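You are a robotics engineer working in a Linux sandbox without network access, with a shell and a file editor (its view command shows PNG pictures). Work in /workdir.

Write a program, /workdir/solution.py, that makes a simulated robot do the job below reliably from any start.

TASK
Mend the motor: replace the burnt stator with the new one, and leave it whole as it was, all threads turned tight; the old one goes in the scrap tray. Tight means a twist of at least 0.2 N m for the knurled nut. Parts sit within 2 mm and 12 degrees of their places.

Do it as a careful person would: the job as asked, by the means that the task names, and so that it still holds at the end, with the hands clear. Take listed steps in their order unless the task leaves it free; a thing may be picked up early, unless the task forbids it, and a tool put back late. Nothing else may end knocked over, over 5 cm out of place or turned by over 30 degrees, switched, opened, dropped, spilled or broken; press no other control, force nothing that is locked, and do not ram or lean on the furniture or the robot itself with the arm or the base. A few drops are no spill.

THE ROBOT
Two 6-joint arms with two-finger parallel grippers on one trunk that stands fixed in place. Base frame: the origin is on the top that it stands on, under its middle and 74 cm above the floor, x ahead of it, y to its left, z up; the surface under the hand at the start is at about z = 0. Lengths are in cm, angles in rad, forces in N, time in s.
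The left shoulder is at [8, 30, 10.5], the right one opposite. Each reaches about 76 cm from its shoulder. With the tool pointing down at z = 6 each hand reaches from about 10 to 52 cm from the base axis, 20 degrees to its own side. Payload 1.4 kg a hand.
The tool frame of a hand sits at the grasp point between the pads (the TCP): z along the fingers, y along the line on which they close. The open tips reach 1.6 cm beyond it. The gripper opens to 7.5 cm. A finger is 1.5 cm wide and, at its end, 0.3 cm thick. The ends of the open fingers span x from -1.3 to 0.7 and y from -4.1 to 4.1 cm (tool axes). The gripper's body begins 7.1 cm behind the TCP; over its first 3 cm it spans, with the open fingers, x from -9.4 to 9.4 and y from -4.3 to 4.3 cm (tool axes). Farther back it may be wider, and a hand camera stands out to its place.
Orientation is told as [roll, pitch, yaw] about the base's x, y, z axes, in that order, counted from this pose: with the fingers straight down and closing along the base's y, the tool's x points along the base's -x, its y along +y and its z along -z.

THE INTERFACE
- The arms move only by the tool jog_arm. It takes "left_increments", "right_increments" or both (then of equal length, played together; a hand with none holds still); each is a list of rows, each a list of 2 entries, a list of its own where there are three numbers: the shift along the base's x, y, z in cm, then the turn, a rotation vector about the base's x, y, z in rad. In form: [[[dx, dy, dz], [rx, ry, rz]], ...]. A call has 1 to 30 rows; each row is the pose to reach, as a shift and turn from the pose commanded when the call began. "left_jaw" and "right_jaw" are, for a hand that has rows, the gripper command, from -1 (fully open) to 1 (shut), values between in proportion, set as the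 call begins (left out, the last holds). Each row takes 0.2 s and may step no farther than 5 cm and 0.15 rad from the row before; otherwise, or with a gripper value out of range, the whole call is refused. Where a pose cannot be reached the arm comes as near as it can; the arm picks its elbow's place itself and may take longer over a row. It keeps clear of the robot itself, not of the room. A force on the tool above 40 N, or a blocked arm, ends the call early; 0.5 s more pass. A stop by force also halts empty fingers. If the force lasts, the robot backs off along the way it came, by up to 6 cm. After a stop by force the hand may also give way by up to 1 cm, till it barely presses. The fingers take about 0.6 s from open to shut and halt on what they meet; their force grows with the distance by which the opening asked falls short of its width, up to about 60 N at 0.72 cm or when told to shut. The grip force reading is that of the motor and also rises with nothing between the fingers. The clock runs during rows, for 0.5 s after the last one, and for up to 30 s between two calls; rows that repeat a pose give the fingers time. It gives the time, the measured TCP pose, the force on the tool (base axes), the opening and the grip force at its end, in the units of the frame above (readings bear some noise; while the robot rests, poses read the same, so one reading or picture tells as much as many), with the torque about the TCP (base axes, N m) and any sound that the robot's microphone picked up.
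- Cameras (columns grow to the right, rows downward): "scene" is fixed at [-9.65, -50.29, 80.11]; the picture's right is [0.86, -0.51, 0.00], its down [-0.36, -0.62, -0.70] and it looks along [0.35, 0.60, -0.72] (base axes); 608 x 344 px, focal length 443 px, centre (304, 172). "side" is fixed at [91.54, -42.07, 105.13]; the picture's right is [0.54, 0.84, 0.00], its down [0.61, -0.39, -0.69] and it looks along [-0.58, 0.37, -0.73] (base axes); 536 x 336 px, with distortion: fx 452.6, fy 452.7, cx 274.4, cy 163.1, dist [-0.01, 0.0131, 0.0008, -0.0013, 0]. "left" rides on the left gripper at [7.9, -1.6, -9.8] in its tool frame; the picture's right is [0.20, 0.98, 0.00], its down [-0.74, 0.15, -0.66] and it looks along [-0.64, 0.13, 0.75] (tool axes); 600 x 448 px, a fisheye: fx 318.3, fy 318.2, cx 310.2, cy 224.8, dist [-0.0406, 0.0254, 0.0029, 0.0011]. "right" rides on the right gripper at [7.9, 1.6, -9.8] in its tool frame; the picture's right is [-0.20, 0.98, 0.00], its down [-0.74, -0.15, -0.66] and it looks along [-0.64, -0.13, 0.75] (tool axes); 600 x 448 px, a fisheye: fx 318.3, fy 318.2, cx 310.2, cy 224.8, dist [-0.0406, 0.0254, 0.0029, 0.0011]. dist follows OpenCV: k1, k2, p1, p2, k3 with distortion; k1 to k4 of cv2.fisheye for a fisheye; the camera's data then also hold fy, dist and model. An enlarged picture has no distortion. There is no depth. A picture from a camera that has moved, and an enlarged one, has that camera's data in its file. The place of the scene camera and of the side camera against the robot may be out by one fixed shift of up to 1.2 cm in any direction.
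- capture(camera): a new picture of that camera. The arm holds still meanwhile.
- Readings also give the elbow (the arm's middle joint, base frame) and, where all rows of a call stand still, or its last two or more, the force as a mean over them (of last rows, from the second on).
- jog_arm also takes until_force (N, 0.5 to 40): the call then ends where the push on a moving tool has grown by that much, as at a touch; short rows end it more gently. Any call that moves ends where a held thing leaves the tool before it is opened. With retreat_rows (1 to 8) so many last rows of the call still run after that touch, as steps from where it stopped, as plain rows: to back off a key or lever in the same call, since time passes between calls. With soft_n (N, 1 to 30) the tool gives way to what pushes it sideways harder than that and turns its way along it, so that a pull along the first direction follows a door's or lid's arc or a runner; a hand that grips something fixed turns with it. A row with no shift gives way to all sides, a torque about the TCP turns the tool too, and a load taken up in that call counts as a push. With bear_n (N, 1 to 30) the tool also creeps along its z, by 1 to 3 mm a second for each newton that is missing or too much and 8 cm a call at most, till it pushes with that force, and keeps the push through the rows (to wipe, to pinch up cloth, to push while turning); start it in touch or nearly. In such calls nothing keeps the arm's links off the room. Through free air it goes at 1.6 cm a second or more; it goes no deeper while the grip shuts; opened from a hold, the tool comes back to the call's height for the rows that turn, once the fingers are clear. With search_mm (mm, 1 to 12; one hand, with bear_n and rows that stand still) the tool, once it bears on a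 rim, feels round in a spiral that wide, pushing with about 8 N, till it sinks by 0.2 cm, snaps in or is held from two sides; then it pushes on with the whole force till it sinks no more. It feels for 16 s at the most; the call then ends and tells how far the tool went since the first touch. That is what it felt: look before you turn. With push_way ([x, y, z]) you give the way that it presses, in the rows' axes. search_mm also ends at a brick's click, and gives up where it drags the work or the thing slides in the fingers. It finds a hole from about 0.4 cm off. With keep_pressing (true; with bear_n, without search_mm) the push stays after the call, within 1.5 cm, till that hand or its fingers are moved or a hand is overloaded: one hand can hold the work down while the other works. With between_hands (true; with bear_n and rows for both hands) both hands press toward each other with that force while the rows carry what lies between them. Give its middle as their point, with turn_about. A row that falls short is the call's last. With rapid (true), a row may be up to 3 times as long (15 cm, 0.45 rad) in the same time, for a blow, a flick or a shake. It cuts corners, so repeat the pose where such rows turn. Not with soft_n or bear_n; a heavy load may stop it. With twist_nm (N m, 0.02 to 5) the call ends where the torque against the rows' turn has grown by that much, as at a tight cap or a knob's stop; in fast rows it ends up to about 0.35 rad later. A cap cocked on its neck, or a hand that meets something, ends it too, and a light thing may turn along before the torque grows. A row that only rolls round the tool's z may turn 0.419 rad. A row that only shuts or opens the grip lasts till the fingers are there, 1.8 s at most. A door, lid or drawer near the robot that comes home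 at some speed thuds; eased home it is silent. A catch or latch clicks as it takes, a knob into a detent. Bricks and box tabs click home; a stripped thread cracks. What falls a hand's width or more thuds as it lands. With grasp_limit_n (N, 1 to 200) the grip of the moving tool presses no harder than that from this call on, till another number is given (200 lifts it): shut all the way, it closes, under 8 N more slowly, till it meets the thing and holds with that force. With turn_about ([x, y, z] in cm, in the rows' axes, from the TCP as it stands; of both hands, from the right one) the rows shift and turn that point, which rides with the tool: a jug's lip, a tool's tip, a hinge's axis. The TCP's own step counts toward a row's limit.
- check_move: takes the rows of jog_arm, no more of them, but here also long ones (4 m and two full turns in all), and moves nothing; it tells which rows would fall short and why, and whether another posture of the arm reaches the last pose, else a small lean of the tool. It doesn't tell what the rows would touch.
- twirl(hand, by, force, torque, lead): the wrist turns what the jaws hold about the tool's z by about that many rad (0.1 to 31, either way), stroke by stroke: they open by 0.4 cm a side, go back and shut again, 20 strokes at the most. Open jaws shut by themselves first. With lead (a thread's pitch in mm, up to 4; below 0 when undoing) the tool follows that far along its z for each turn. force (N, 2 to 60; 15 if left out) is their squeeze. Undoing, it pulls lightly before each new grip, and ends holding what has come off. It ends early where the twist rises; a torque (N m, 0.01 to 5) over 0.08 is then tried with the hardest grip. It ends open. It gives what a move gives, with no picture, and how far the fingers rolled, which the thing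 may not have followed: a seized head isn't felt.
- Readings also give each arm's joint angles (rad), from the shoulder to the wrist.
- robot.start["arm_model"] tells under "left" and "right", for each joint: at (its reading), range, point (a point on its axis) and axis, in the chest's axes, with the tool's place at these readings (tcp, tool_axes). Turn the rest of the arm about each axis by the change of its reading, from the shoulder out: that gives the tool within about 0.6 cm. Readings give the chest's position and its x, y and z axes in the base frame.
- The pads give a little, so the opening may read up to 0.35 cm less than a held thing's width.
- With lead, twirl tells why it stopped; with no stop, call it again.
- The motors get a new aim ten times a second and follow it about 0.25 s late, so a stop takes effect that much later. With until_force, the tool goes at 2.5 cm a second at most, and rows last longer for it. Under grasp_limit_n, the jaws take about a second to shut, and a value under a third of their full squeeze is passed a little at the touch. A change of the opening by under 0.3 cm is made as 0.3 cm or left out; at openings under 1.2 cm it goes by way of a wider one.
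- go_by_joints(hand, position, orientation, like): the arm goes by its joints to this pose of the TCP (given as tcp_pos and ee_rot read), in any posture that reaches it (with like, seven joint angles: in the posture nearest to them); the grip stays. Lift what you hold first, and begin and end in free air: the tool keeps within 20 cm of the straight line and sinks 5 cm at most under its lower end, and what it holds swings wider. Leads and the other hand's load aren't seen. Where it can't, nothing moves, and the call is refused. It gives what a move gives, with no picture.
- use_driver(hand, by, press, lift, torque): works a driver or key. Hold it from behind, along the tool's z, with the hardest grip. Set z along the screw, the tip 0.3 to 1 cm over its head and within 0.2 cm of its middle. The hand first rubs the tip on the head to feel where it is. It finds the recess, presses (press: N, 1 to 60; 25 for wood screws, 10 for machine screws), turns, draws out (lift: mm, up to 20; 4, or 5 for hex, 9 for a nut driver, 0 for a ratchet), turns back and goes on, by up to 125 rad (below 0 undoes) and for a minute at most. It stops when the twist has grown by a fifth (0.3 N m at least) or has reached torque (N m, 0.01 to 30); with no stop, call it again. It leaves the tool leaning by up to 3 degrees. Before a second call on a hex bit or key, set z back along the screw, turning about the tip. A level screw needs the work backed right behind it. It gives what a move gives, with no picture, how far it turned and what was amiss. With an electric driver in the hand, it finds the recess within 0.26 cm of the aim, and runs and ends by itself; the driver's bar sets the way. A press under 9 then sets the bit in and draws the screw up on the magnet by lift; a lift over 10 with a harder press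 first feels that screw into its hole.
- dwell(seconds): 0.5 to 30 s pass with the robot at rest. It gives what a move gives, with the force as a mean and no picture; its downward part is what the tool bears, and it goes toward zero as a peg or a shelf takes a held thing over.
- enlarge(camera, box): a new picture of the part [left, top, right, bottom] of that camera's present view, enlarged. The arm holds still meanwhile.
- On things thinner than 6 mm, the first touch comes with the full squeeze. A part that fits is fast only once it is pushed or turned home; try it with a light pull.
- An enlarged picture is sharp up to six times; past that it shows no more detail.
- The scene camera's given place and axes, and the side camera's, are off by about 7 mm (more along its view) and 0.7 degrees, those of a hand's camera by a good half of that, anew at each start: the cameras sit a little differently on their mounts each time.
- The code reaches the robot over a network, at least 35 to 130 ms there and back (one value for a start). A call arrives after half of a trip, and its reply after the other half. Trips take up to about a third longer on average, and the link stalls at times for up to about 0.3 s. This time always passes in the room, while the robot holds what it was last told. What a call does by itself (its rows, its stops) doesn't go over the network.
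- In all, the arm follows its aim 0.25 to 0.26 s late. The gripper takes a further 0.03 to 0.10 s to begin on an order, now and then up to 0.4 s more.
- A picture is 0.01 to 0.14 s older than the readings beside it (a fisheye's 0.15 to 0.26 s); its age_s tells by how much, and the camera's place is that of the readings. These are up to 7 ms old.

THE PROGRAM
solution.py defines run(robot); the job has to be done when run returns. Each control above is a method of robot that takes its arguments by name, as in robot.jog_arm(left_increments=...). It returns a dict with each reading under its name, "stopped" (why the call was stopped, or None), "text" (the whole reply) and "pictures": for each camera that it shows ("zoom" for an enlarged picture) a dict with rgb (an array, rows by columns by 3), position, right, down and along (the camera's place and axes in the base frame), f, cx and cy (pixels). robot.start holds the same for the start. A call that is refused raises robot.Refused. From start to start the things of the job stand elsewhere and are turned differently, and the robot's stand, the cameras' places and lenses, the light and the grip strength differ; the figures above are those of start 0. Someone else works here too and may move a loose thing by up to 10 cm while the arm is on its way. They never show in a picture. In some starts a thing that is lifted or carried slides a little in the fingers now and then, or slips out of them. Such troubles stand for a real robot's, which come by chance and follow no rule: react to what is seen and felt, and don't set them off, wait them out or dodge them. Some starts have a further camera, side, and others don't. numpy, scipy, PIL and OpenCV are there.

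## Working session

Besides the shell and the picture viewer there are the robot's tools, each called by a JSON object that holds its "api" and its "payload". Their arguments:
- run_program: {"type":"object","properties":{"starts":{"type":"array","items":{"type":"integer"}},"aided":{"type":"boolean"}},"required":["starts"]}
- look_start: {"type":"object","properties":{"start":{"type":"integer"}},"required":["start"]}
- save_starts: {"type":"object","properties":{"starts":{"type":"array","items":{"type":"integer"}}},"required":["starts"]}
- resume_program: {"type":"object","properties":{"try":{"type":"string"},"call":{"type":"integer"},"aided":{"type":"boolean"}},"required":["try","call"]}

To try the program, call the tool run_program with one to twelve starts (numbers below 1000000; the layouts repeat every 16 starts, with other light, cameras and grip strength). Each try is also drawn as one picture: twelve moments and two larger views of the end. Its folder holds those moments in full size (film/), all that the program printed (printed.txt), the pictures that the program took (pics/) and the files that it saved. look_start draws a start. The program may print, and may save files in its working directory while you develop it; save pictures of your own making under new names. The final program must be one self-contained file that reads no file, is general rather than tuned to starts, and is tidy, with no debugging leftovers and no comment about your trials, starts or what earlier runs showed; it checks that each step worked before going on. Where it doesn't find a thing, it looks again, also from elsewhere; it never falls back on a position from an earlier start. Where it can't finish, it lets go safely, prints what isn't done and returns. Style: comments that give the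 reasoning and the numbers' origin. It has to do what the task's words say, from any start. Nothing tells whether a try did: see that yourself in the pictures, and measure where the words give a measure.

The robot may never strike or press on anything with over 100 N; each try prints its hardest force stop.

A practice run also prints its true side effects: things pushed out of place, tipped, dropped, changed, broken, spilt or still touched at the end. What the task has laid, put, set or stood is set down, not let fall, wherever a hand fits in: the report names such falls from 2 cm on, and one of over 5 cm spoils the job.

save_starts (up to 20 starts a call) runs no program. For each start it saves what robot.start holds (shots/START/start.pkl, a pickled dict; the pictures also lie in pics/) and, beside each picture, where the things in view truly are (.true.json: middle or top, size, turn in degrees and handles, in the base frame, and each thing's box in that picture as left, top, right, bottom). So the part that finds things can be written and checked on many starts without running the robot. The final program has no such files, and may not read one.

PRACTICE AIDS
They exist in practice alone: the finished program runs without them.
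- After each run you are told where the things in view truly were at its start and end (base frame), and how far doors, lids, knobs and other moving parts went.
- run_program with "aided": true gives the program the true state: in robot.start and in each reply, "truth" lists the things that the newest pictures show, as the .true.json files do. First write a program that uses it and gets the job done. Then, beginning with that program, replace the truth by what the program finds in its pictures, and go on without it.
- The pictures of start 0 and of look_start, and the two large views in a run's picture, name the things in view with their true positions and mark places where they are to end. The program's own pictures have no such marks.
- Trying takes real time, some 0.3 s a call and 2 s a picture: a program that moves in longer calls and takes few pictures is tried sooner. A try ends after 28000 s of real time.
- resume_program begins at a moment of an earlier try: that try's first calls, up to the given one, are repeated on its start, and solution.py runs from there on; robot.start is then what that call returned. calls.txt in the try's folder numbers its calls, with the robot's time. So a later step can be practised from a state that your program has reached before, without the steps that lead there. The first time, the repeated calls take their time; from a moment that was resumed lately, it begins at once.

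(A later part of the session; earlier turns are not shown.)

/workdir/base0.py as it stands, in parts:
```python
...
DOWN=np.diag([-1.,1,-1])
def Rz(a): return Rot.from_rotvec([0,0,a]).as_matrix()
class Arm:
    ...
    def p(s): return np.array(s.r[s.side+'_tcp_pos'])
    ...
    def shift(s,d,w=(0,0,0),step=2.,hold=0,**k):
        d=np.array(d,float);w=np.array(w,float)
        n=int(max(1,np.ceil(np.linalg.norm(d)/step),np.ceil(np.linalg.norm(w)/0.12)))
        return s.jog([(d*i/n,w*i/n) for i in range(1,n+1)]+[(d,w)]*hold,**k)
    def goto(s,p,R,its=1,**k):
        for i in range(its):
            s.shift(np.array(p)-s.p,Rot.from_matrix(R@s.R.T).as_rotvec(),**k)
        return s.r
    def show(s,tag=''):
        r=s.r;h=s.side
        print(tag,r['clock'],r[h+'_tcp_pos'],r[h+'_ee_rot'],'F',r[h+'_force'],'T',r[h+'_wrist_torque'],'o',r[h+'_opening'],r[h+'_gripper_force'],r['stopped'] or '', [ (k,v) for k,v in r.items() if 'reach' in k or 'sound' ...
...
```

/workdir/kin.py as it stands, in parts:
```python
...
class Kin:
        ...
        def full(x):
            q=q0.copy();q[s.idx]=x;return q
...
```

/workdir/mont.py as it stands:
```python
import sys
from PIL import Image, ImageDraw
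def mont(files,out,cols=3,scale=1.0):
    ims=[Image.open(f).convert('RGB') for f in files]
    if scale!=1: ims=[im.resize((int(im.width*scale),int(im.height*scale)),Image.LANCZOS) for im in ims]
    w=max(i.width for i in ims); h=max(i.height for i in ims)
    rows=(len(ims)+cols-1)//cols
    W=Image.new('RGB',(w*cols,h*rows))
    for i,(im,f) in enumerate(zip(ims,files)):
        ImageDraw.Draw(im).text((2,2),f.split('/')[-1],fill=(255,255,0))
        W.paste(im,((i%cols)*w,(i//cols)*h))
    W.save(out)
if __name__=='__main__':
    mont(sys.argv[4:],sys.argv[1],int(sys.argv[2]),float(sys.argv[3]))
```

View /workdir/pics/a.png

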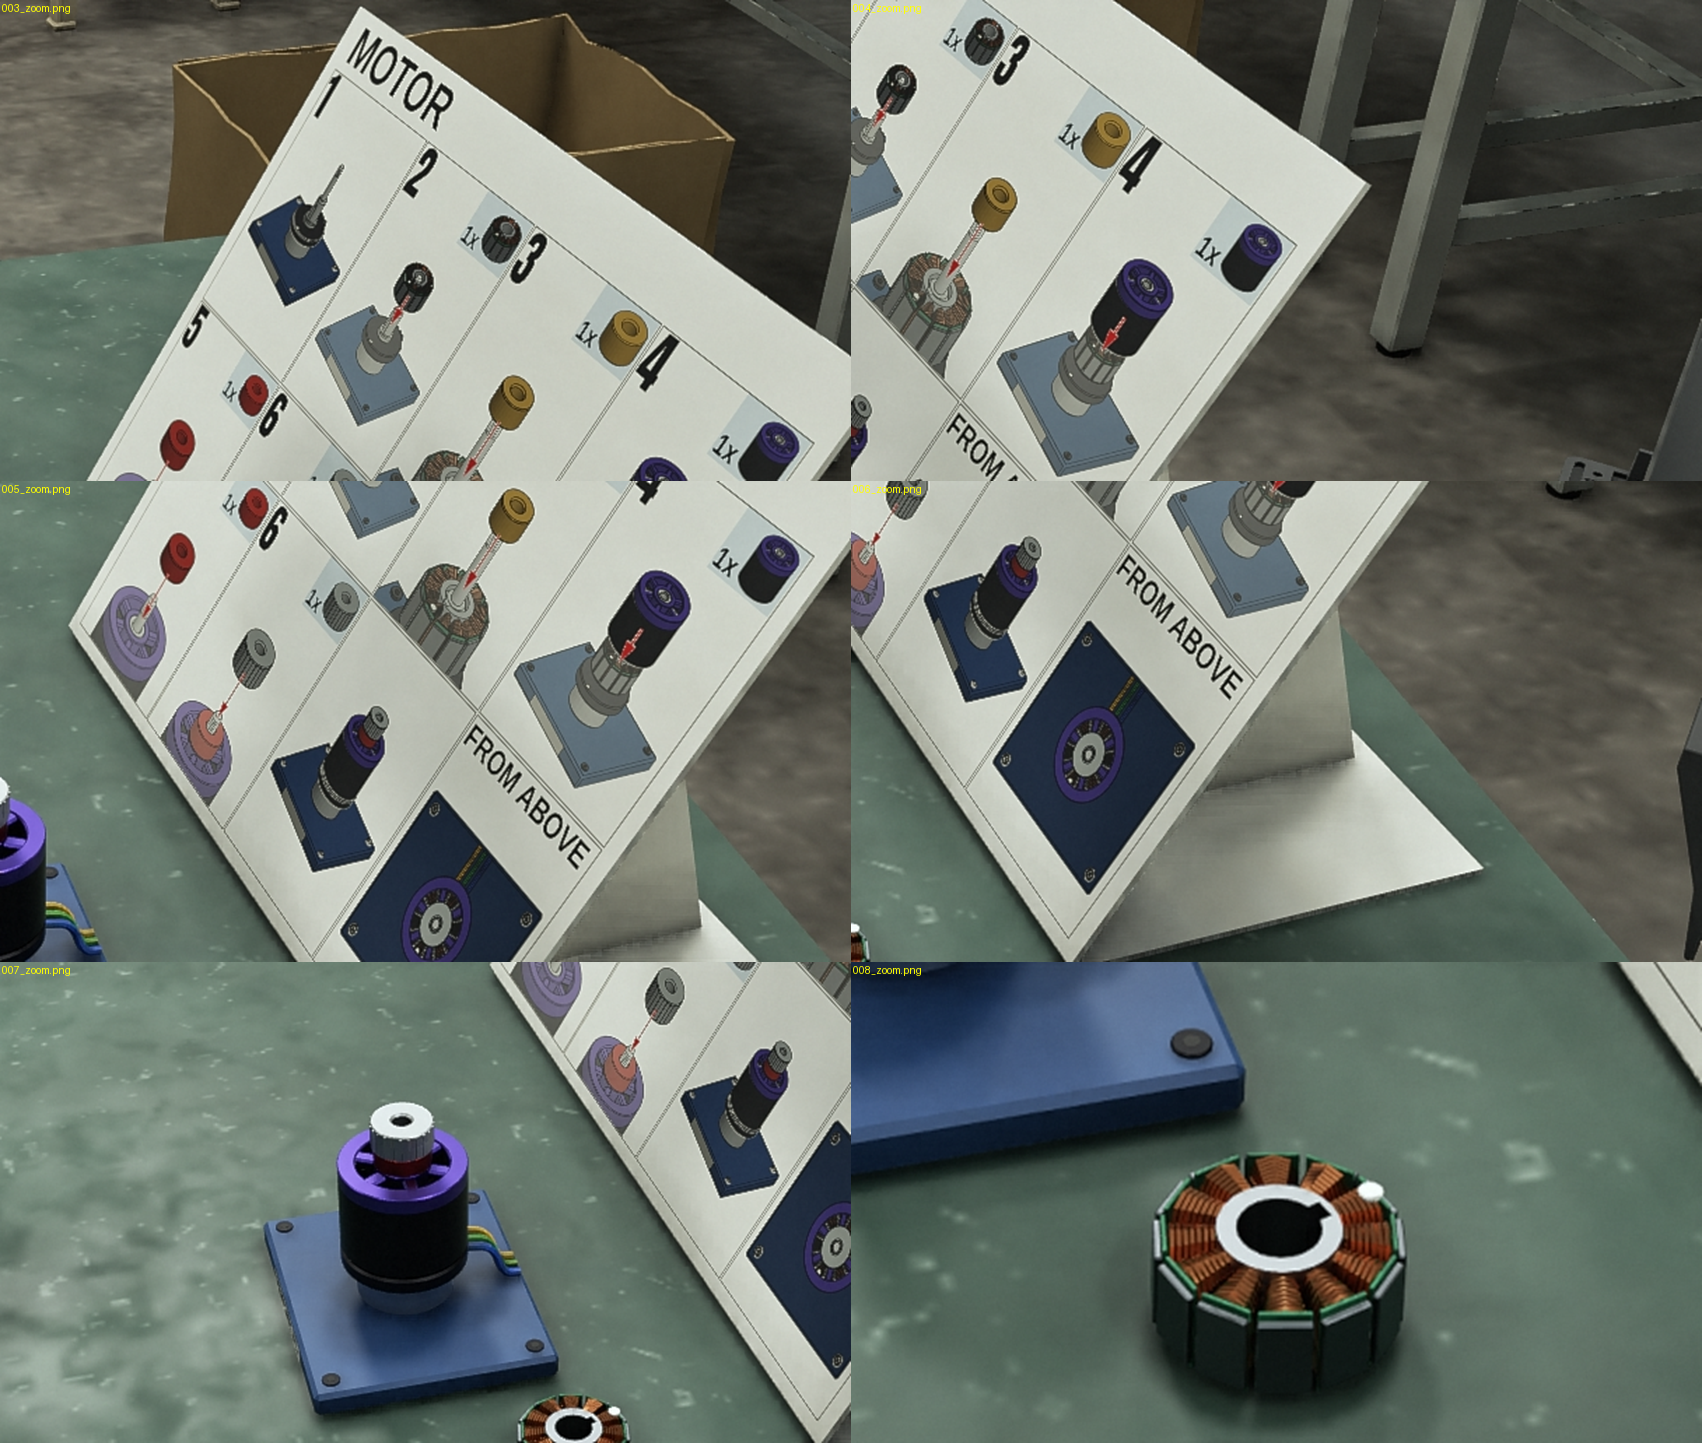

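```bash
cd /workdir; python3 mont.py pics/a.png 3 1.0 runs/003_start0/pics/0{07,08,09,58,59,61}*.png
```

```text
(no output)
```

View /workdir/pics/a.png

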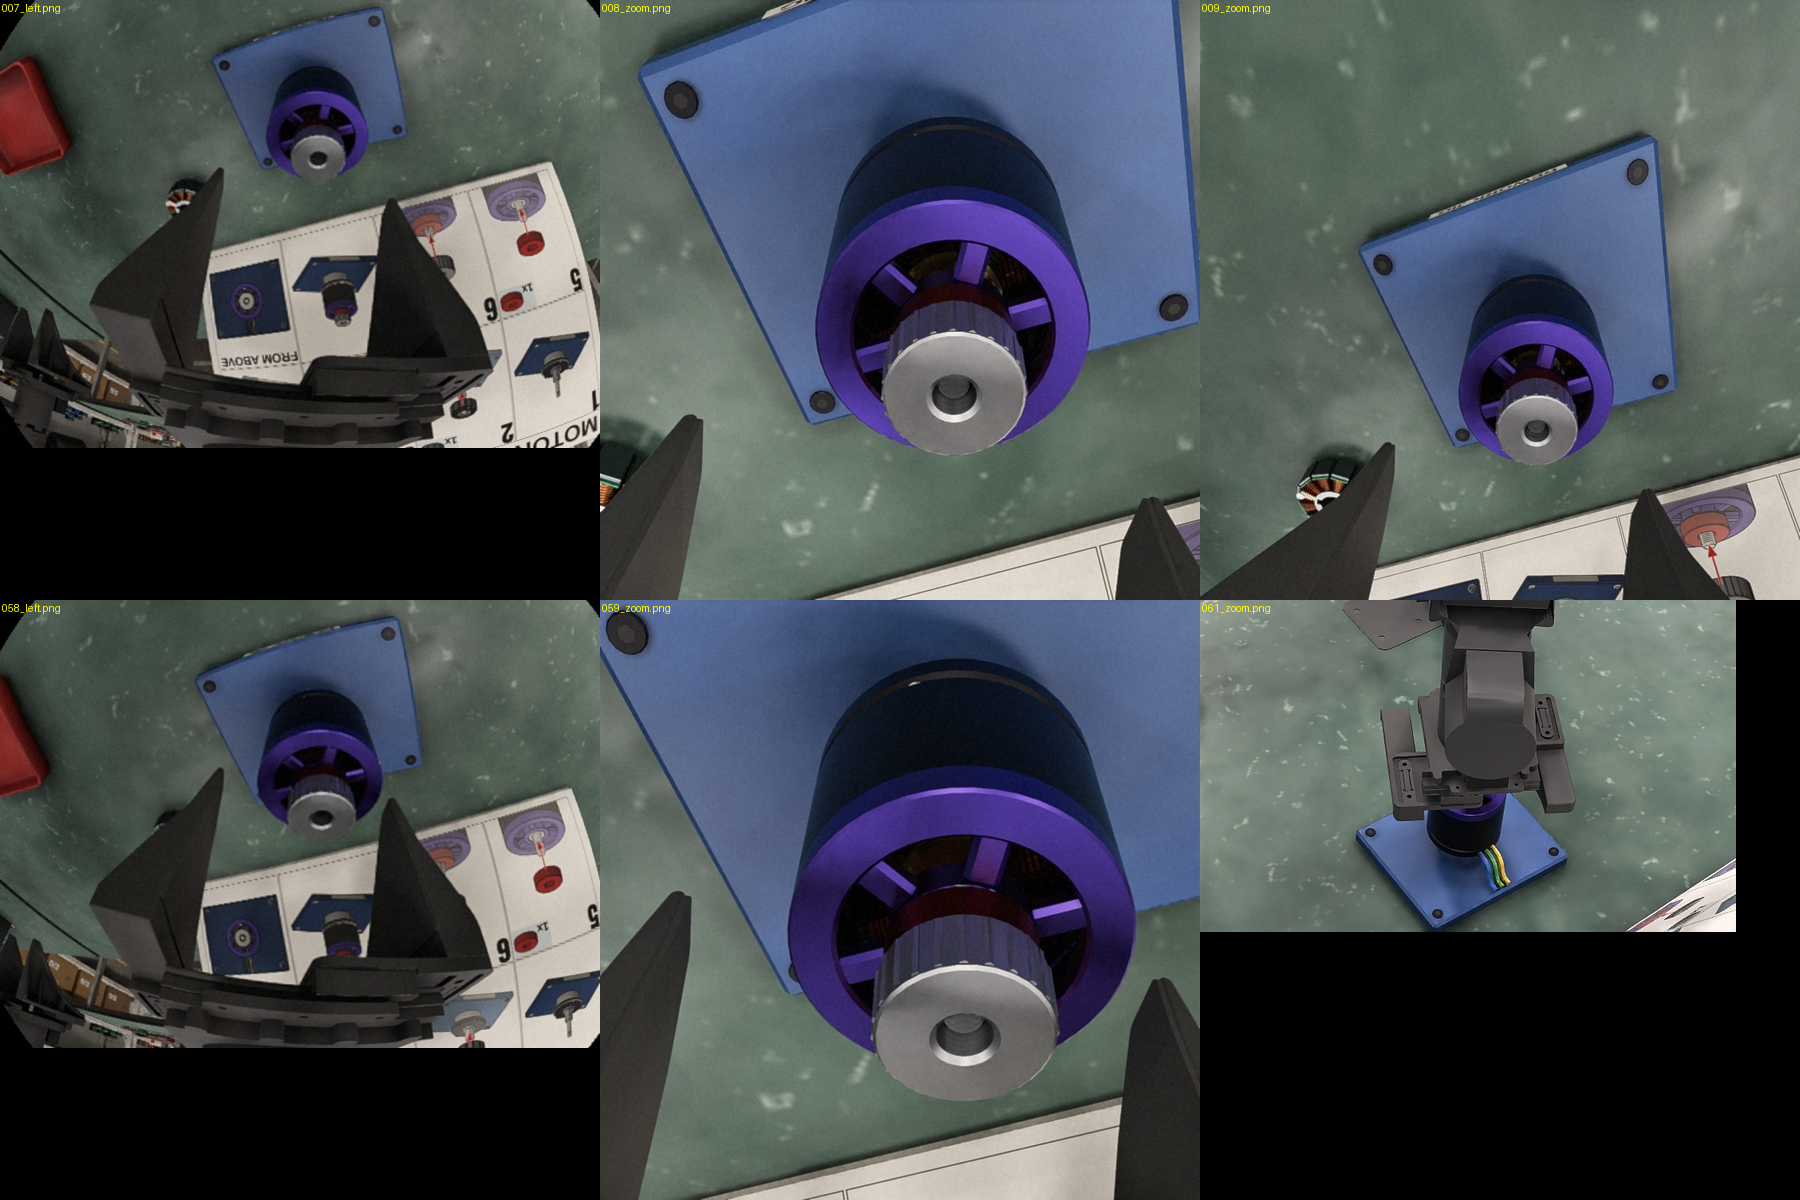

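```bash
cd /workdir; cat >> base0.py <<'EOF'
def Ry(a): return Rot.from_rotvec([0,a,0]).as_matrix()
import cv2
def proj(pic,P):
    P=np.atleast_2d(P)-pic['position'];X=np.c_[P@pic['right'],P@pic['down'],P@pic['along']]
    if pic.get('model')=='fisheye':
        r=np.hypot(X[:,0],X[:,1]);th=np.arctan2(r,X[:,2]);k=pic['dist']
        d=th*(1+k[0]*th**2+k[1]*th**4+k[2]*th**6+k[3]*th**8)/np.maximum(r,1e-9)
        return np.c_[pic['f']*d*X[:,0]+pic['cx'],pic['fy']*d*X[:,1]+pic['cy']]
    return np.c_[pic['f']*X[:,0]/X[:,2]+pic['cx'],pic['f']*X[:,1]/X[:,2]+pic['cy']]
def zoom_at(robot,cam,pic,P,half):
    u=proj(pic,P)[0];H,W=pic['rgb'].shape[:2]
    u=np.clip(u,[half,half],[W-half,H-half])
    return robot.enlarge(camera=cam,box=[int(u[0]-half),int(u[1]-half),int(u[0]+half),int(u[1]+half)])
def tt(r):
    return '; '.join(f"{t['name']} {t['centre']} y{t['yaw']} t{t['tilt']}" for t in r['truth'] if 'centre' in t and t['name'] not in('leaflet','scrap tray'))
EOF
cat base0.py > solution.py; cat >> solution.py <<'EOF'
def run(robot):
    L=Arm(robot,'left');Rr=Arm(robot,'right')
    m=np.array([31,13,9.85])
    L.goto([L.p[0]-3,L.p[1],14.5],DOWN)
    L.goto([m[0],m[1],14.5],DOWN,its=3);L.show()
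    Rt=Rz(1.45)@Ry(-0.6)@DOWN
    Rr.goto([30,-20,12],Rz(0.7)@Ry(-0.3)@DOWN);Rr.show()
    Rr.goto([30,0,5],Rt,its=2);Rr.show()
    pr=robot.capture(camera='right')['pictures']['right']
    zoom_at(robot,'right',pr,[31,13,15],60)
    pl=robot.capture(camera='left')['pictures']['left']
    robot.enlarge(camera='left',box=[190,0,430,240])
    L.shift([0,0,0],jaw=1,hold=4);L.show()
    zoom_at(robot,'right',pr,[31,13,15],60)
    robot.enlarge(camera='left',box=[250,130,370,250])
    L.shift([0,0,0],jaw=0,hold=4);L.show()
    robot.enlarge(camera='left',box=[250,130,370,250])
    L.goto([m[0],m[1],10.8],DOWN,its=4);L.show()
    zoom_at(robot,'right',pr,[31,13,10],60)
    robot.enlarge(camera='left',box=[250,130,370,250])
    r=robot.twirl(hand='left',by=-3,force=20,lead=-1.25);print(r['text']);L.r=r
    r=zoom_at(robot,'right',pr,[31,13,10],60);print(tt(r))
    robot.enlarge(camera='left',box=[250,130,370,250])
EOF
```

```text
(no output)
```

{"api": "run_program", "payload": {"starts": [0], "aided": true}}

```text
start 0: the program ran to its end; ended at 82 s after 25 calls; force stops 0; side effects: none; picture: runs/004_start0/film.png
truly, at the start (base frame, cm): new stator middle [37.6, -2.0, 1.1], turned -40.0 degrees; brass spacer middle [31.0, 13.0, 7.0], turned -90.0 degrees; purple rotor bell middle [31.0, 13.0, 6.1], turned -90.0 degrees; red collar middle [31.0, 13.0, 8.7], turned -90.0 degrees; knurled nut middle [31.0, 13.0, 9.8], turned -90.0 degrees; burnt stator middle [31.0, 13.0, 5.4], turned -90.0 degrees; mend scrap top [20.3, -16.9, 0.4], turned -101.0 degrees; leaflet middle [54.0, 15.5, 13.3], turned -86.0 degrees; scrap tray middle [20.3, -16.9, 1.1], turned -101.0 degrees
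truly, at the end (base frame, cm): new stator middle [37.6, -2.0, 1.1], turned -40.0 degrees; brass spacer middle [31.0, 13.0, 7.0], turned -90.0 degrees; purple rotor bell middle [31.0, 13.0, 6.1], turned -90.0 degrees; red collar middle [31.0, 13.0, 8.7], turned -90.0 degrees; knurled nut middle [31.0, 13.0, 9.8], turned -58.0 degrees; burnt stator middle [31.0, 13.0, 5.4], turned -90.0 degrees; mend scrap top [20.3, -16.9, 0.4], turned -101.0 degrees; scrap tray middle [20.3, -16.9, 1.1], turned -101.0 degrees; leaflet middle [54.0, 15.5, 13.3], turned -86.0 degrees
 5.3 [31.06, 12.95, 14.53] [0.005, -0.002, 0.002] F [-4.5, 2.1, -1.5] T [-0.03, 0.03, 0.0] o 7.5 0.1  
 7.3 [30.08, -20.16, 12.0] [-0.003, -0.297, 0.687] F [3.4, -0.3, 2.3] T [-0.05, 0.07, 0.02] o 7.5 0.0  
 11.0 [30.0, 0.03, 5.04] [-0.007, -0.604, 1.459] F [-1.0, -2.9, -0.9] T [0.0, 0.02, 0.0] o 7.5 0.1  
 13.6 [31.12, 12.96, 14.53] [0.003, -0.004, 0.004] F [-0.8, 0.1, -0.3] T [0.03, 0.0, 0.01] o 0.0 39.5  
 15.7 [31.12, 12.96, 14.53] [0.003, -0.004, 0.004] F [-1.1, 0.1, 0.2] T [0.01, -0.01, 0.02] o 3.79 0.1  
 19.4 [30.99, 13.06, 10.76] [0.002, 0.0, 0.0] F [0.7, -1.4, -1.7] T [-0.03, -0.01, 0.06] o 3.79 0.0  
clock: 81.4
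left_tcp_pos: [30.74, 13.36, 9.97]
left_ee_rot: [-0.009, 0.014, 1.592]
left_force: [3.1, -1.3, 0.1]
left_mean force: [2.3, -1.22, 0.57]
left_wrist_torque: [-0.01, -0.06, -0.04]
left_opening: 7.47
left_gripper_force: 0.0
left_joint angles: [0.456, 0.005, 0.0, 1.925, 1.197, 1.562, 2.049]
left_elbow: [7.91, 29.1, 36.9]
right_tcp_pos: [30.05, 0.29, 5.13]
right_ee_rot: [-0.009, -0.607, 1.464]
right_force: [-0.8, -0.2, 0.1]
right_mean force: [-0.79, -0.74, 0.2]
right_wrist_torque: [-0.02, -0.02, -0.04]
right_opening: 7.5
right_gripper_force: 0.1
right_joint angles: [0.81, 0.171, 0.0, 1.995, 0.466, 1.223, -0.56]
right_elbow: [10.5, -25.31, 36.49]
chest position: [0.01, 0.0, 10.5]
chest axes: [[1.0, 0.0, 0.0], [0.0, 1.0, 0.0], [0.0, 0.0, 1.0]]
fingers rolled: -0.559
strokes: 3
new stator [37.6, -2.0, 1.1] y-40.0 t0; brass spacer [31.0, 13.0, 7.0] y-90.0 t0; purple rotor bell [31.0, 13.0, 6.1] y-90.0 t0; red collar [31.0, 13.0, 8.7] y-90.0 t0; knurled nut [31.0, 13.0, 9.8] y-58.0 t0; burnt stator [31.0, 13.0, 5.4] y-90.0 t0
```

```bash
cd /workdir; ls runs/004_start0/pics | grep png; cat runs/004_start0/calls.txt | tail -8; python3 mont.py pics/a.png 4 0.8 $(ls runs/004_start0/pics/*.png | grep -v 000_)
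```

```text
000_left.png
000_right.png
000_scene.png
000_side.png
010_right.png
011_zoom.png
012_left.png
013_zoom.png
015_zoom.png
016_zoom.png
018_zoom.png
024_zoom.png
025_zoom.png
028_zoom.png
029_zoom.png
18 17.7 s jog_arm
19 18.5 s jog_arm
20 19.4 s jog_arm
21 19.5 s enlarge
22 19.6 s enlarge
23 81.4 s twirl
24 81.5 s enlarge
25 81.7 s enlarge
```

View /workdir/pics/a.png

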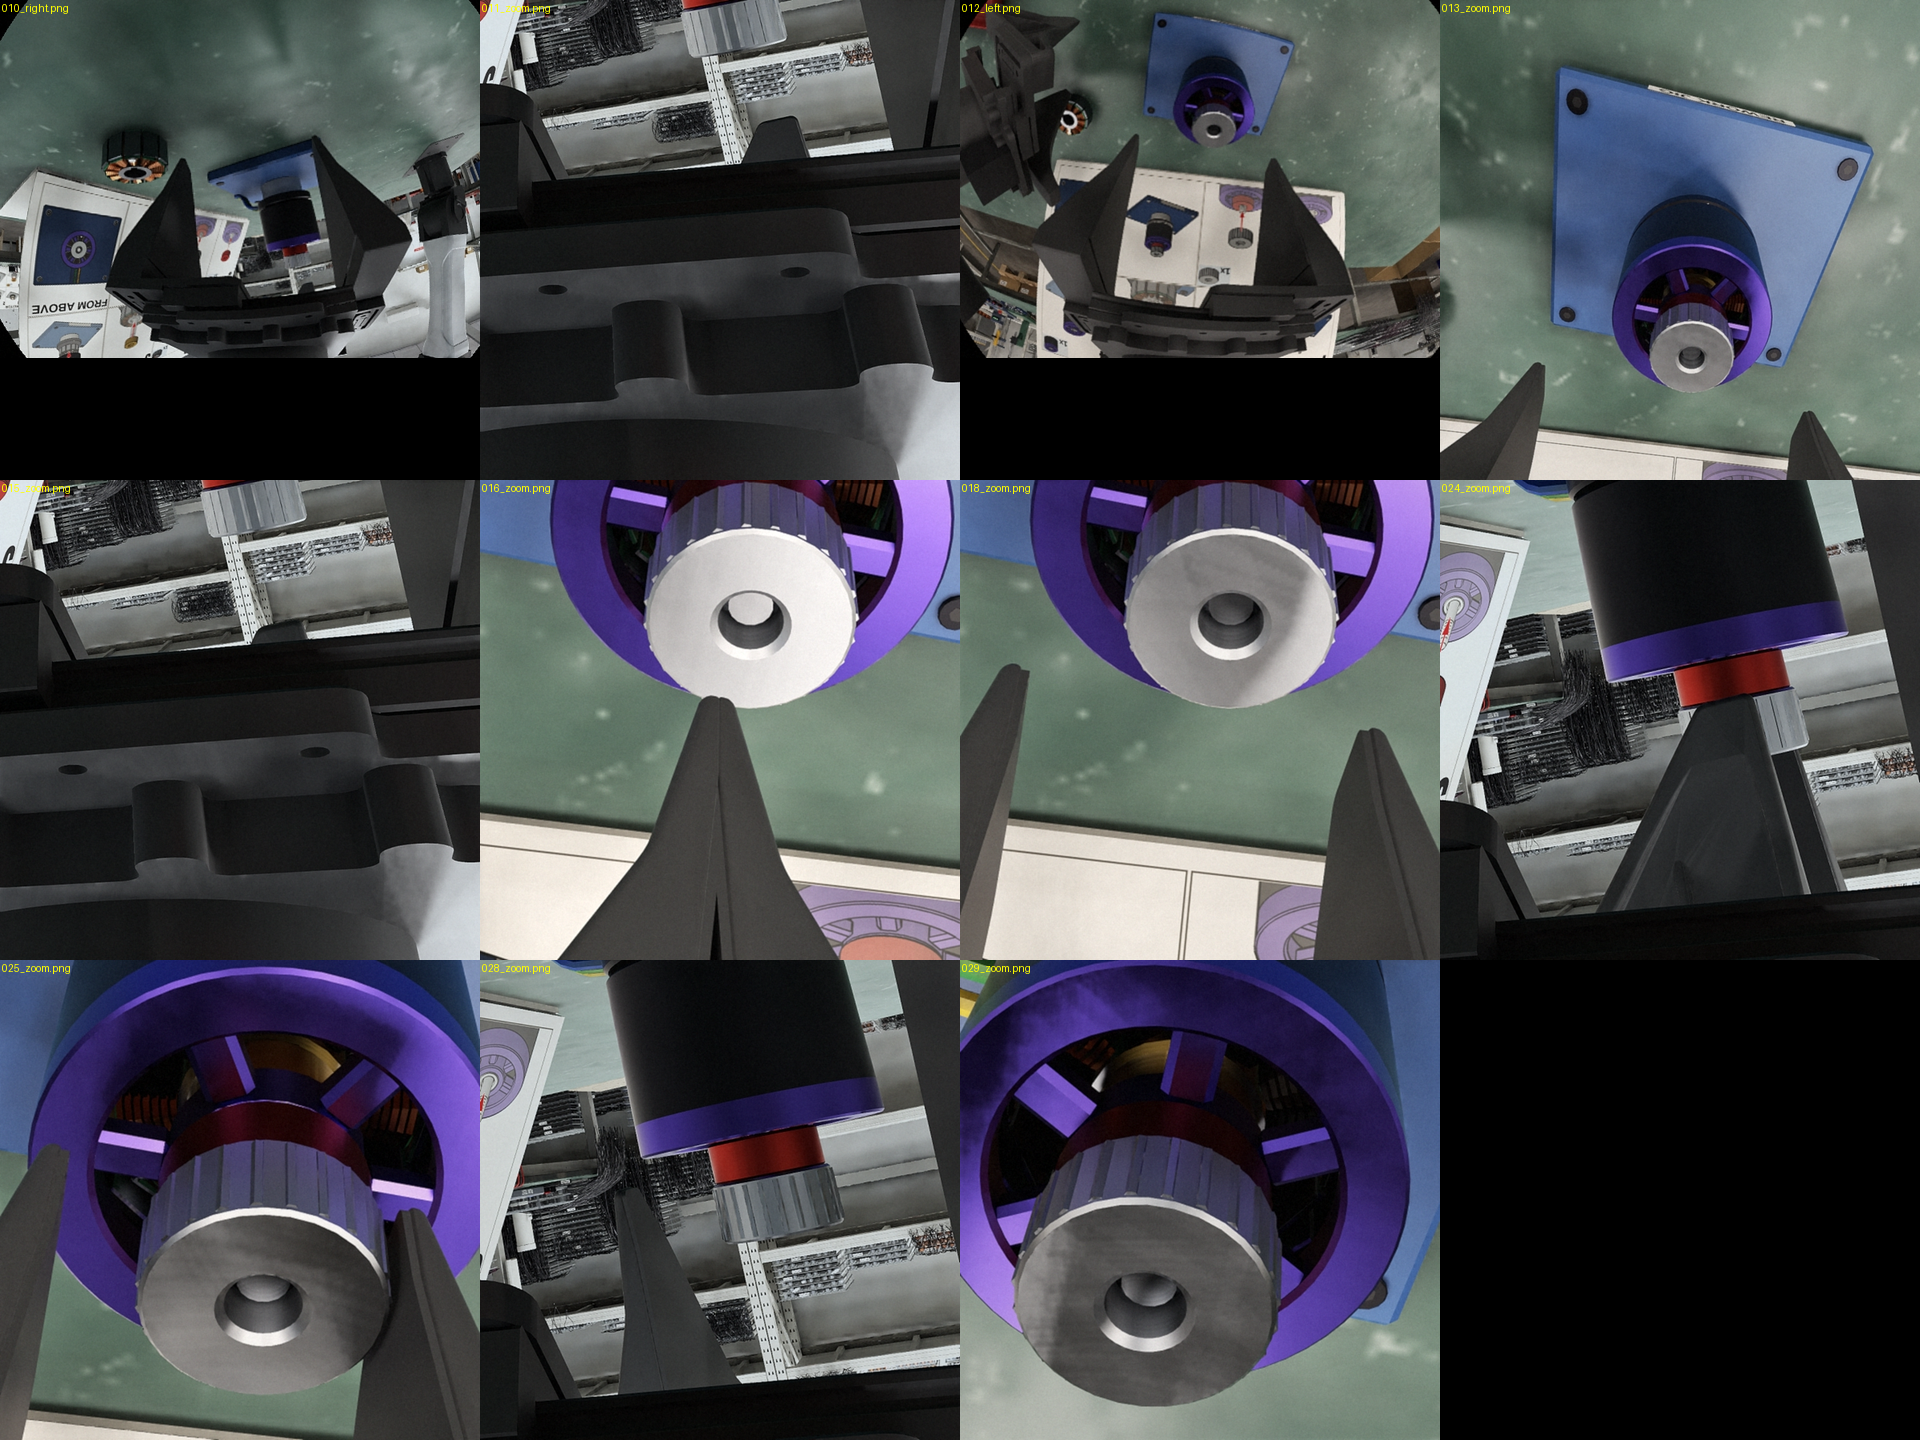

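```bash
cd /workdir
cat > vw.py <<'EOF'
import json,numpy as np,cv2
from PIL import Image
def load(path):
    d=json.load(open(path.replace('.png','.json')))
    d={k:(np.array(v) if isinstance(v,list) else v) for k,v in d.items()}
    d['rgb']=np.array(Image.open(path).convert('RGB'));return d
EOF
cat > t1.py <<'EOF'
from vw import *
from base0 import proj
from scipy.optimize import least_squares
from scipy.spatial.transform import Rotation as Rot
def screws(p):
    im=p['rgb'].astype(np.float32);b=(im[...,2]-im[...,0])/(im.sum(2)+30)
    m=(b>0.10).astype(np.uint8);m=cv2.morphologyEx(m,cv2.MORPH_OPEN,np.ones((2,2)))
    n,lab,st,c=cv2.connectedComponentsWithStats(1-m,connectivity=4)
    out=[]
    for i in range(1,n):
        if 30<st[i,4]<2500 and st[i,4]/(st[i,2]*st[i,3])>0.65: out.append((c[i].round(2),st[i,2],st[i,3]))
    return out
for f in ['runs/002_start12/pics/007_zoom.png','runs/003_start0/pics/007_left.png','runs/003_start0/pics/009_zoom.png','runs/004_start0/pics/013_zoom.png','runs/003_start0/pics/061_zoom.png']:
    p=load(f);print(f)
    for u,w,h in screws(p):
        if 'model' in p: print('  ',u,w,h);continue
        d=p['along']+p['right']*(u[0]-p['cx'])/p['f']+p['down']*(u[1]-p['cy'])/p['f']
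        t=(1.0-p['position'][2])/d[2]
        print('  ',u,w,h,(p['position']+t*d).round(2),round(w*t/p['f'],2))
EOF
python3 t1.py; python3 -c "
from PIL import Image
a=Image.open('/workdir/runs/004_start0/pics/013_zoom.png').crop((80,60,200,180)).resize((720,720),Image.BICUBIC)
b=Image.open('/workdir/runs/002_start12/pics/008_zoom.png').crop((100,0,340,150)).resize((960,600),Image.BICUBIC)
W=Image.new('RGB',(1680,720));W.paste(a,(0,0));W.paste(b,(720,0));W.save('/workdir/pics/a.png')"
```

```text
runs/002_start12/pics/007_zoom.png
   [597.47 126.82] 8 11 [58.48  0.44  1.  ] 0.56
   [595.81 205.48] 27 48 [50.11 -2.81  1.  ] 1.77
   [542.48 207.95] 8 11 [48.09  0.09  1.  ] 0.52
   [382.86 274.83] 11 7 [36.97  5.89  1.  ] 0.68
   [598.94 285.91] 9 11 [42.81 -5.95  1.  ] 0.55
   [236.99 299.06] 11 8 [30.51 12.42  1.  ] 0.67
runs/003_start0/pics/007_left.png
   [374.73  21.99] 11 9
   [224.82  66.18] 8 8
   [397.92 130.46] 7 6
   [268.4  162.49] 8 6
   [247.34 301.67] 24 28
runs/003_start0/pics/009_zoom.png
   [438.29 172.85] 22 26 [26.04 19.17  1.  ] 0.88
   [183.58 265.38] 17 18 [26.01  7.79  1.  ] 0.76
   [461.02 382.36] 13 13 [35.18 19.1   1.  ] 0.68
   [263.15 435.7 ] 12 10 [35.08  7.96  1.  ] 0.69
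   [332.63 587.58] 8 6 [48.68  8.09  1.  ] 0.6
runs/004_start0/pics/013_zoom.png
   [172.23 127.66] 24 30 [26.05  7.83  1.  ] 0.75
   [509.68 213.72] 32 33 [26.12 19.26  1.  ] 1.09
   [159.81 393.6 ] 18 16 [35.1   7.92  1.  ] 0.74
   [417.85 444.06] 17 15 [35.22 19.11  1.  ] 0.75
runs/003_start0/pics/061_zoom.png
   [170.9  232.83] 9 7 [25.7   7.01  1.  ] 0.71
   [354.37 252.24] 8 7 [35.07 18.01  1.  ] 0.63
   [238.31 314.07] 8 7 [34.92  6.89  1.  ] 0.61
```

View /workdir/pics/a.png

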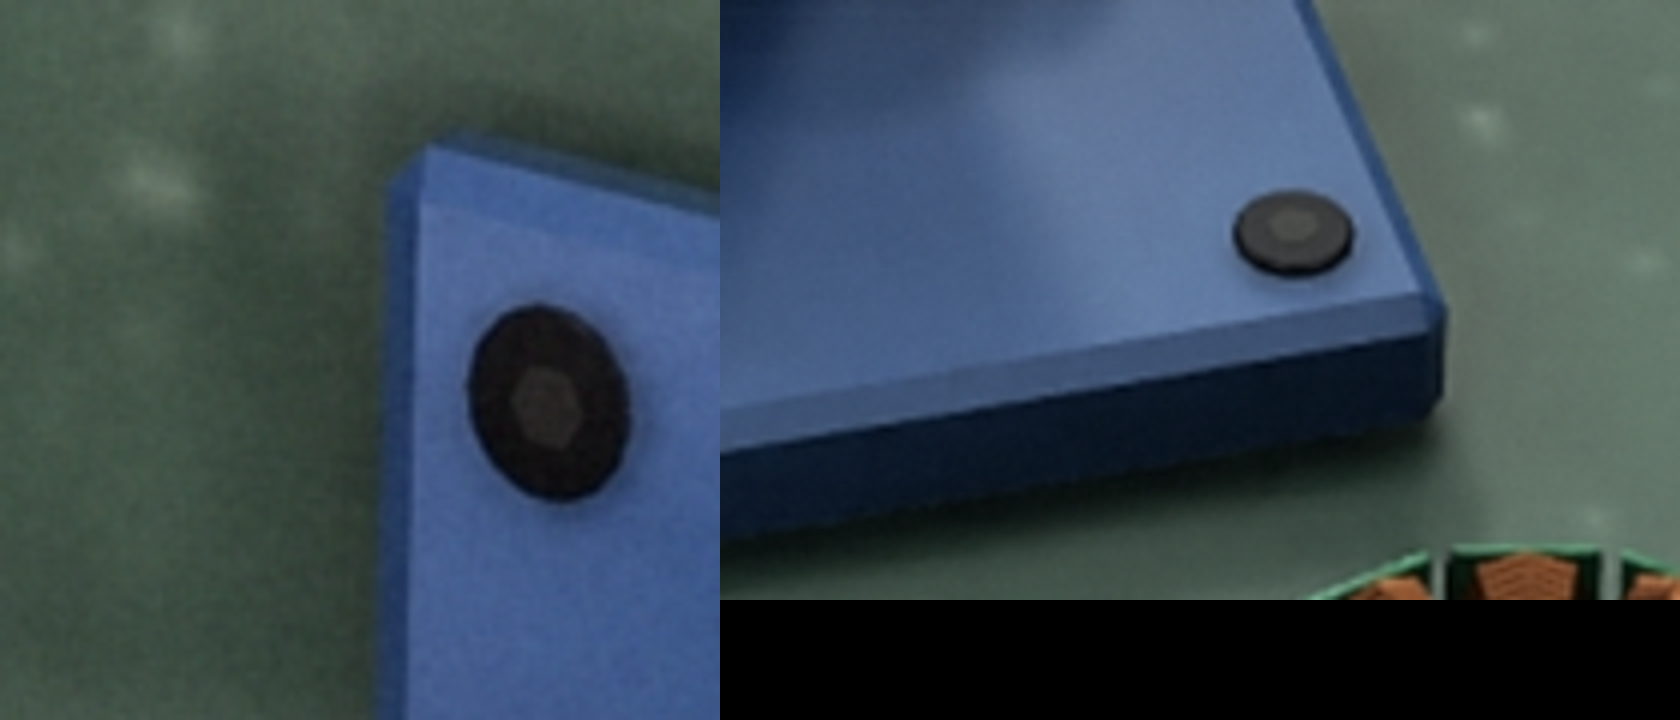

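```bash
cd /workdir; mkdir -p dev; cat > dev/core.py <<'EOF'
import cv2
import numpy as np
from scipy.spatial.transform import Rotation

UP = np.array([0.0, 0.0, 1.0])
DOWN = np.diag([-1.0, 1.0, -1.0])

def rot(v):
    return Rotation.from_rotvec(np.asarray(v, float)).as_matrix()
def rotvec(R):
    return Rotation.from_matrix(R).as_rotvec()
def unit(v):
    return v / np.maximum(np.linalg.norm(v, axis=-1, keepdims=True), 1e-12)

class Pose:
    def __init__(self, R=None, p=(0, 0, 0)):
        self.R = np.eye(3) if R is None else np.array(R, float)
        self.p = np.array(p, float)
    def __matmul__(self, o):
        return Pose(self.R @ o.R, self.R @ o.p + self.p)
    def __call__(self, X):
        return np.asarray(X, float) @ self.R.T + self.p
    @property
    def inv(self):
        return Pose(self.R.T, -self.R.T @ self.p)
    def moved(self, d):
        return Pose(rot(d[3:6]) @ self.R, self.p + d[:3])

class View:
    def __init__(self, pic):
        self.rgb = np.asarray(pic["rgb"], np.float32)
        self.h, self.w = self.rgb.shape[:2]
        axes = np.column_stack([pic["right"], pic["down"], pic["along"]])
        self.pose = Pose(Rotation.from_matrix(axes).as_matrix(), pic["position"])
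        self.f = np.array([pic["f"], pic.get("fy", pic["f"])], float)
        self.c = np.array([pic["cx"], pic["cy"]], float) - 0.5
        self.model = pic.get("model")
        self.k = np.array(pic.get("dist", np.zeros(5)), float)
    def pix(self, X):
        X = np.asarray(X, float)
        k = self.k
        if self.model == "fisheye":
            r = np.maximum(np.hypot(X[..., 0], X[..., 1]), 1e-9)
            a = np.arctan2(r, X[..., 2]); a2 = a * a
            xy = X[..., :2] * (a * (1 + a2 * (k[0] + a2 * (k[1] + a2 * (k[2] + a2 * k[3])))) / r)[..., None]
        else:
            xy = X[..., :2] / np.maximum(X[..., 2:], 1e-3)
        return xy * self.f + self.c
    def rays(self, uv):
        xy = (np.asarray(uv, float) - self.c) / self.f
        if self.model == "fisheye":
            k = self.k; d = np.maximum(np.linalg.norm(xy, axis=-1), 1e-9); a = d.copy()
            for _ in range(8):
                a2 = a * a
                a = d / (1 + a2 * (k[0] + a2 * (k[1] + a2 * (k[2] + a2 * k[3]))))
            return np.concatenate([xy * (np.sin(a) / d)[..., None], np.cos(a)[..., None]], -1)
        return unit(np.concatenate([xy, np.ones_like(xy[..., :1])], -1))
    def inside(self, uv, m=2):
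        return (uv[..., 0] > m) & (uv[..., 0] < self.w - 1 - m) & (uv[..., 1] > m) & (uv[..., 1] < self.h - 1 - m)

def sample(img, uv):
    uv = uv.astype(np.float32)
    return cv2.remap(img, uv[..., 0], uv[..., 1], cv2.INTER_LINEAR, borderMode=cv2.BORDER_REPLICATE)
def circle(r, z, n=72, a0=0, a1=2*np.pi, c=(0,0)):
    a = a0 + (np.arange(n) + 0.5) / n * (a1 - a0)
    return np.c_[c[0] + r * np.cos(a), c[1] + r * np.sin(a), np.full(n, float(z))], np.c_[-np.sin(a), np.cos(a), np.zeros(n)]
def line(a, b, n=20):
    a = np.array(a, float); b = np.array(b, float)
    return a + ((np.arange(n) + 0.5) / n)[:, None] * (b - a), np.tile(unit(b - a), (n, 1))
def snap(img, uv, nrm, reach, signed):
    s = np.arange(-reach - 1, reach + 1.01, 0.5)
    prof = sample(img, uv[:, None] + s[None, :, None] * nrm[:, None])
    d = prof[:, 2:] - prof[:, :-2]
    d = d * signed if d.ndim == 2 else np.linalg.norm(d, axis=2)
    s = s[1:-1]
    peak = (d[:, 1:-1] >= d[:, :-2]) & (d[:, 1:-1] > d[:, 2:])
    score = np.where(peak, d[:, 1:-1], 0) * np.exp(-0.5 * (s[1:-1] / reach) ** 2)
    i = score.argmax(1) + 1; j = np.arange(len(i))
    a, b, c = d[j, i - 1], d[j, i], d[j, i + 1]
    return s[i] + 0.25 * (a - c) / np.minimum(a - 2 * b + c, -1e-9), score.max(1)
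EOF
cat > dev/vw.py <<'EOF'
import json,numpy as np,cv2,sys
sys.path.insert(0,'/workdir/dev')
from PIL import Image
def load(path):
    d=json.load(open(path.replace('.png','.json')))
    d={k:(np.array(v) if isinstance(v,list) else v) for k,v in d.items()}
    d['rgb']=np.array(Image.open(path).convert('RGB'));return d
def draw(v,uvs,S=2,cols=None,gain=1.0):
    im=cv2.resize((255*(np.clip(v.rgb/255,0,1))**(1/gain)).astype(np.uint8),None,fx=S,fy=S,interpolation=cv2.INTER_CUBIC)
    cols=cols or [(255,255,0),(255,0,0),(0,255,255),(0,255,0)]
    for i,uv in enumerate(uvs):
        for u in uv:
            if np.abs(u).max()<5000: cv2.circle(im,tuple(int(x) for x in ((u+0.5)*S-0.5)*16),12,cols[i%len(cols)],-1,cv2.LINE_AA,4)
    return im
def save(ims,out='/workdir/pics/a.png',cols=None):
    cols=cols or len(ims);h=max(i.shape[0] for i in ims);w=max(i.shape[1] for i in ims)
    W=np.zeros((h*((len(ims)+cols-1)//cols),w*cols,3),np.uint8)
    for k,i in enumerate(ims): W[k//cols*h:k//cols*h+i.shape[0],k%cols*w:k%cols*w+i.shape[1]]=i
    Image.fromarray(W).save(out)
EOF
cat > dev/ba1.py <<'EOF'
from vw import *
from core import *
from scipy.optimize import least_squares
R='/workdir/runs/'
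files=[(R+'003_start0/pics/009_zoom.png',[31,13,0],0,[[438.29,172.85],[183.58,265.38],[461.02,382.36],[263.15,435.7]],[(-1,1),(-1,-1),(1,1),(1,-1)]),
(R+'004_start0/pics/013_zoom.png',[31,13,0],0,[[509.68,213.72],[172.23,127.66],[417.85,444.06],[159.81,393.6]],[(-1,1),(-1,-1),(1,1),(1,-1)]),
(R+'003_start0/pics/061_zoom.png',[31,13,0],0,[[170.9,232.83],[354.37,252.24],[238.31,314.07]],[(-1,-1),(1,1),(1,-1)]),
(R+'002_start12/pics/007_zoom.png',[38.2,15.6,0],-np.pi/4,[[382.86,274.83],[236.99,299.06],[203,189]],[(1,-1),(-1,-1),(-1,1)])]
ims=[]
for f,p,yaw,uv,sg in files:
    v=View(load(f));M=Pose(rot([0,0,yaw]),p);T0=v.pose.inv@M
    X=np.array([[a*4.5,b*5.5,1.25] for a,b in sg])
    fixed=len(sg)==3
    r=least_squares(lambda d:np.r_[(v.pix(T0.moved(d)(X))-uv).ravel(),d[:3]*0.05,d[3:]*(300 if fixed else 1)],np.zeros(6))
    T=T0.moved(r.x);C=M@T.inv
    print(r.fun.round(2)[:8],'cam shift',(C.p-v.pose.p).round(2),'rot deg',np.degrees(rotvec(C.R@v.pose.R.T)).round(2))
    P=[circle(2.85,8.3)[0],circle(2.85,4.0)[0],circle(1.3,10.5)[0],np.vstack([line(a,b)[0] for z in (0,1.2) for a,b in [((5.5,6.5,z),(-5.5,6.5,z)),((-5.5,6.5,z),(-5.5,-6.5,z)),((-5.5,-6.5,z),(5.5,-6.5,z)),((5.5,-6.5,z),(5.5,6.5,z))]])]
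    im=draw(v,[v.pix(T(x)) for x in P],S=2 if not fixed else 3,gain=1.3)
    ims.append(im[100:1000,200:1150] if not fixed else im[150:1050,400:1350])
save(ims,cols=2)
EOF
python3 dev/ba1.py
```

```text
[-0.   -0.07  0.2   0.2   0.16 -0.04 -0.43 -0.11] cam shift [-0.44 -0.06 -0.74] rot deg [-1.19 -2.5  -0.06]
[ 0.33 -0.5   0.25  0.6  -0.22  0.19 -0.53 -0.37] cam shift [-0.58  0.05 -0.7 ] rot deg [-1.29 -2.8   0.04]
[-0.26  1.14 -0.06 -1.25  0.31  0.11 -0.05 -0.01] cam shift [-0.42  1.4  -1.47] rot deg [ 0.07 -0.05  0.13]
[-0.14 -0.18  0.62  0.15 -0.54  0.03  0.1   0.06] cam shift [ 1.54  3.1  -0.71] rot deg [-0.01 -0.01  0.07]
```

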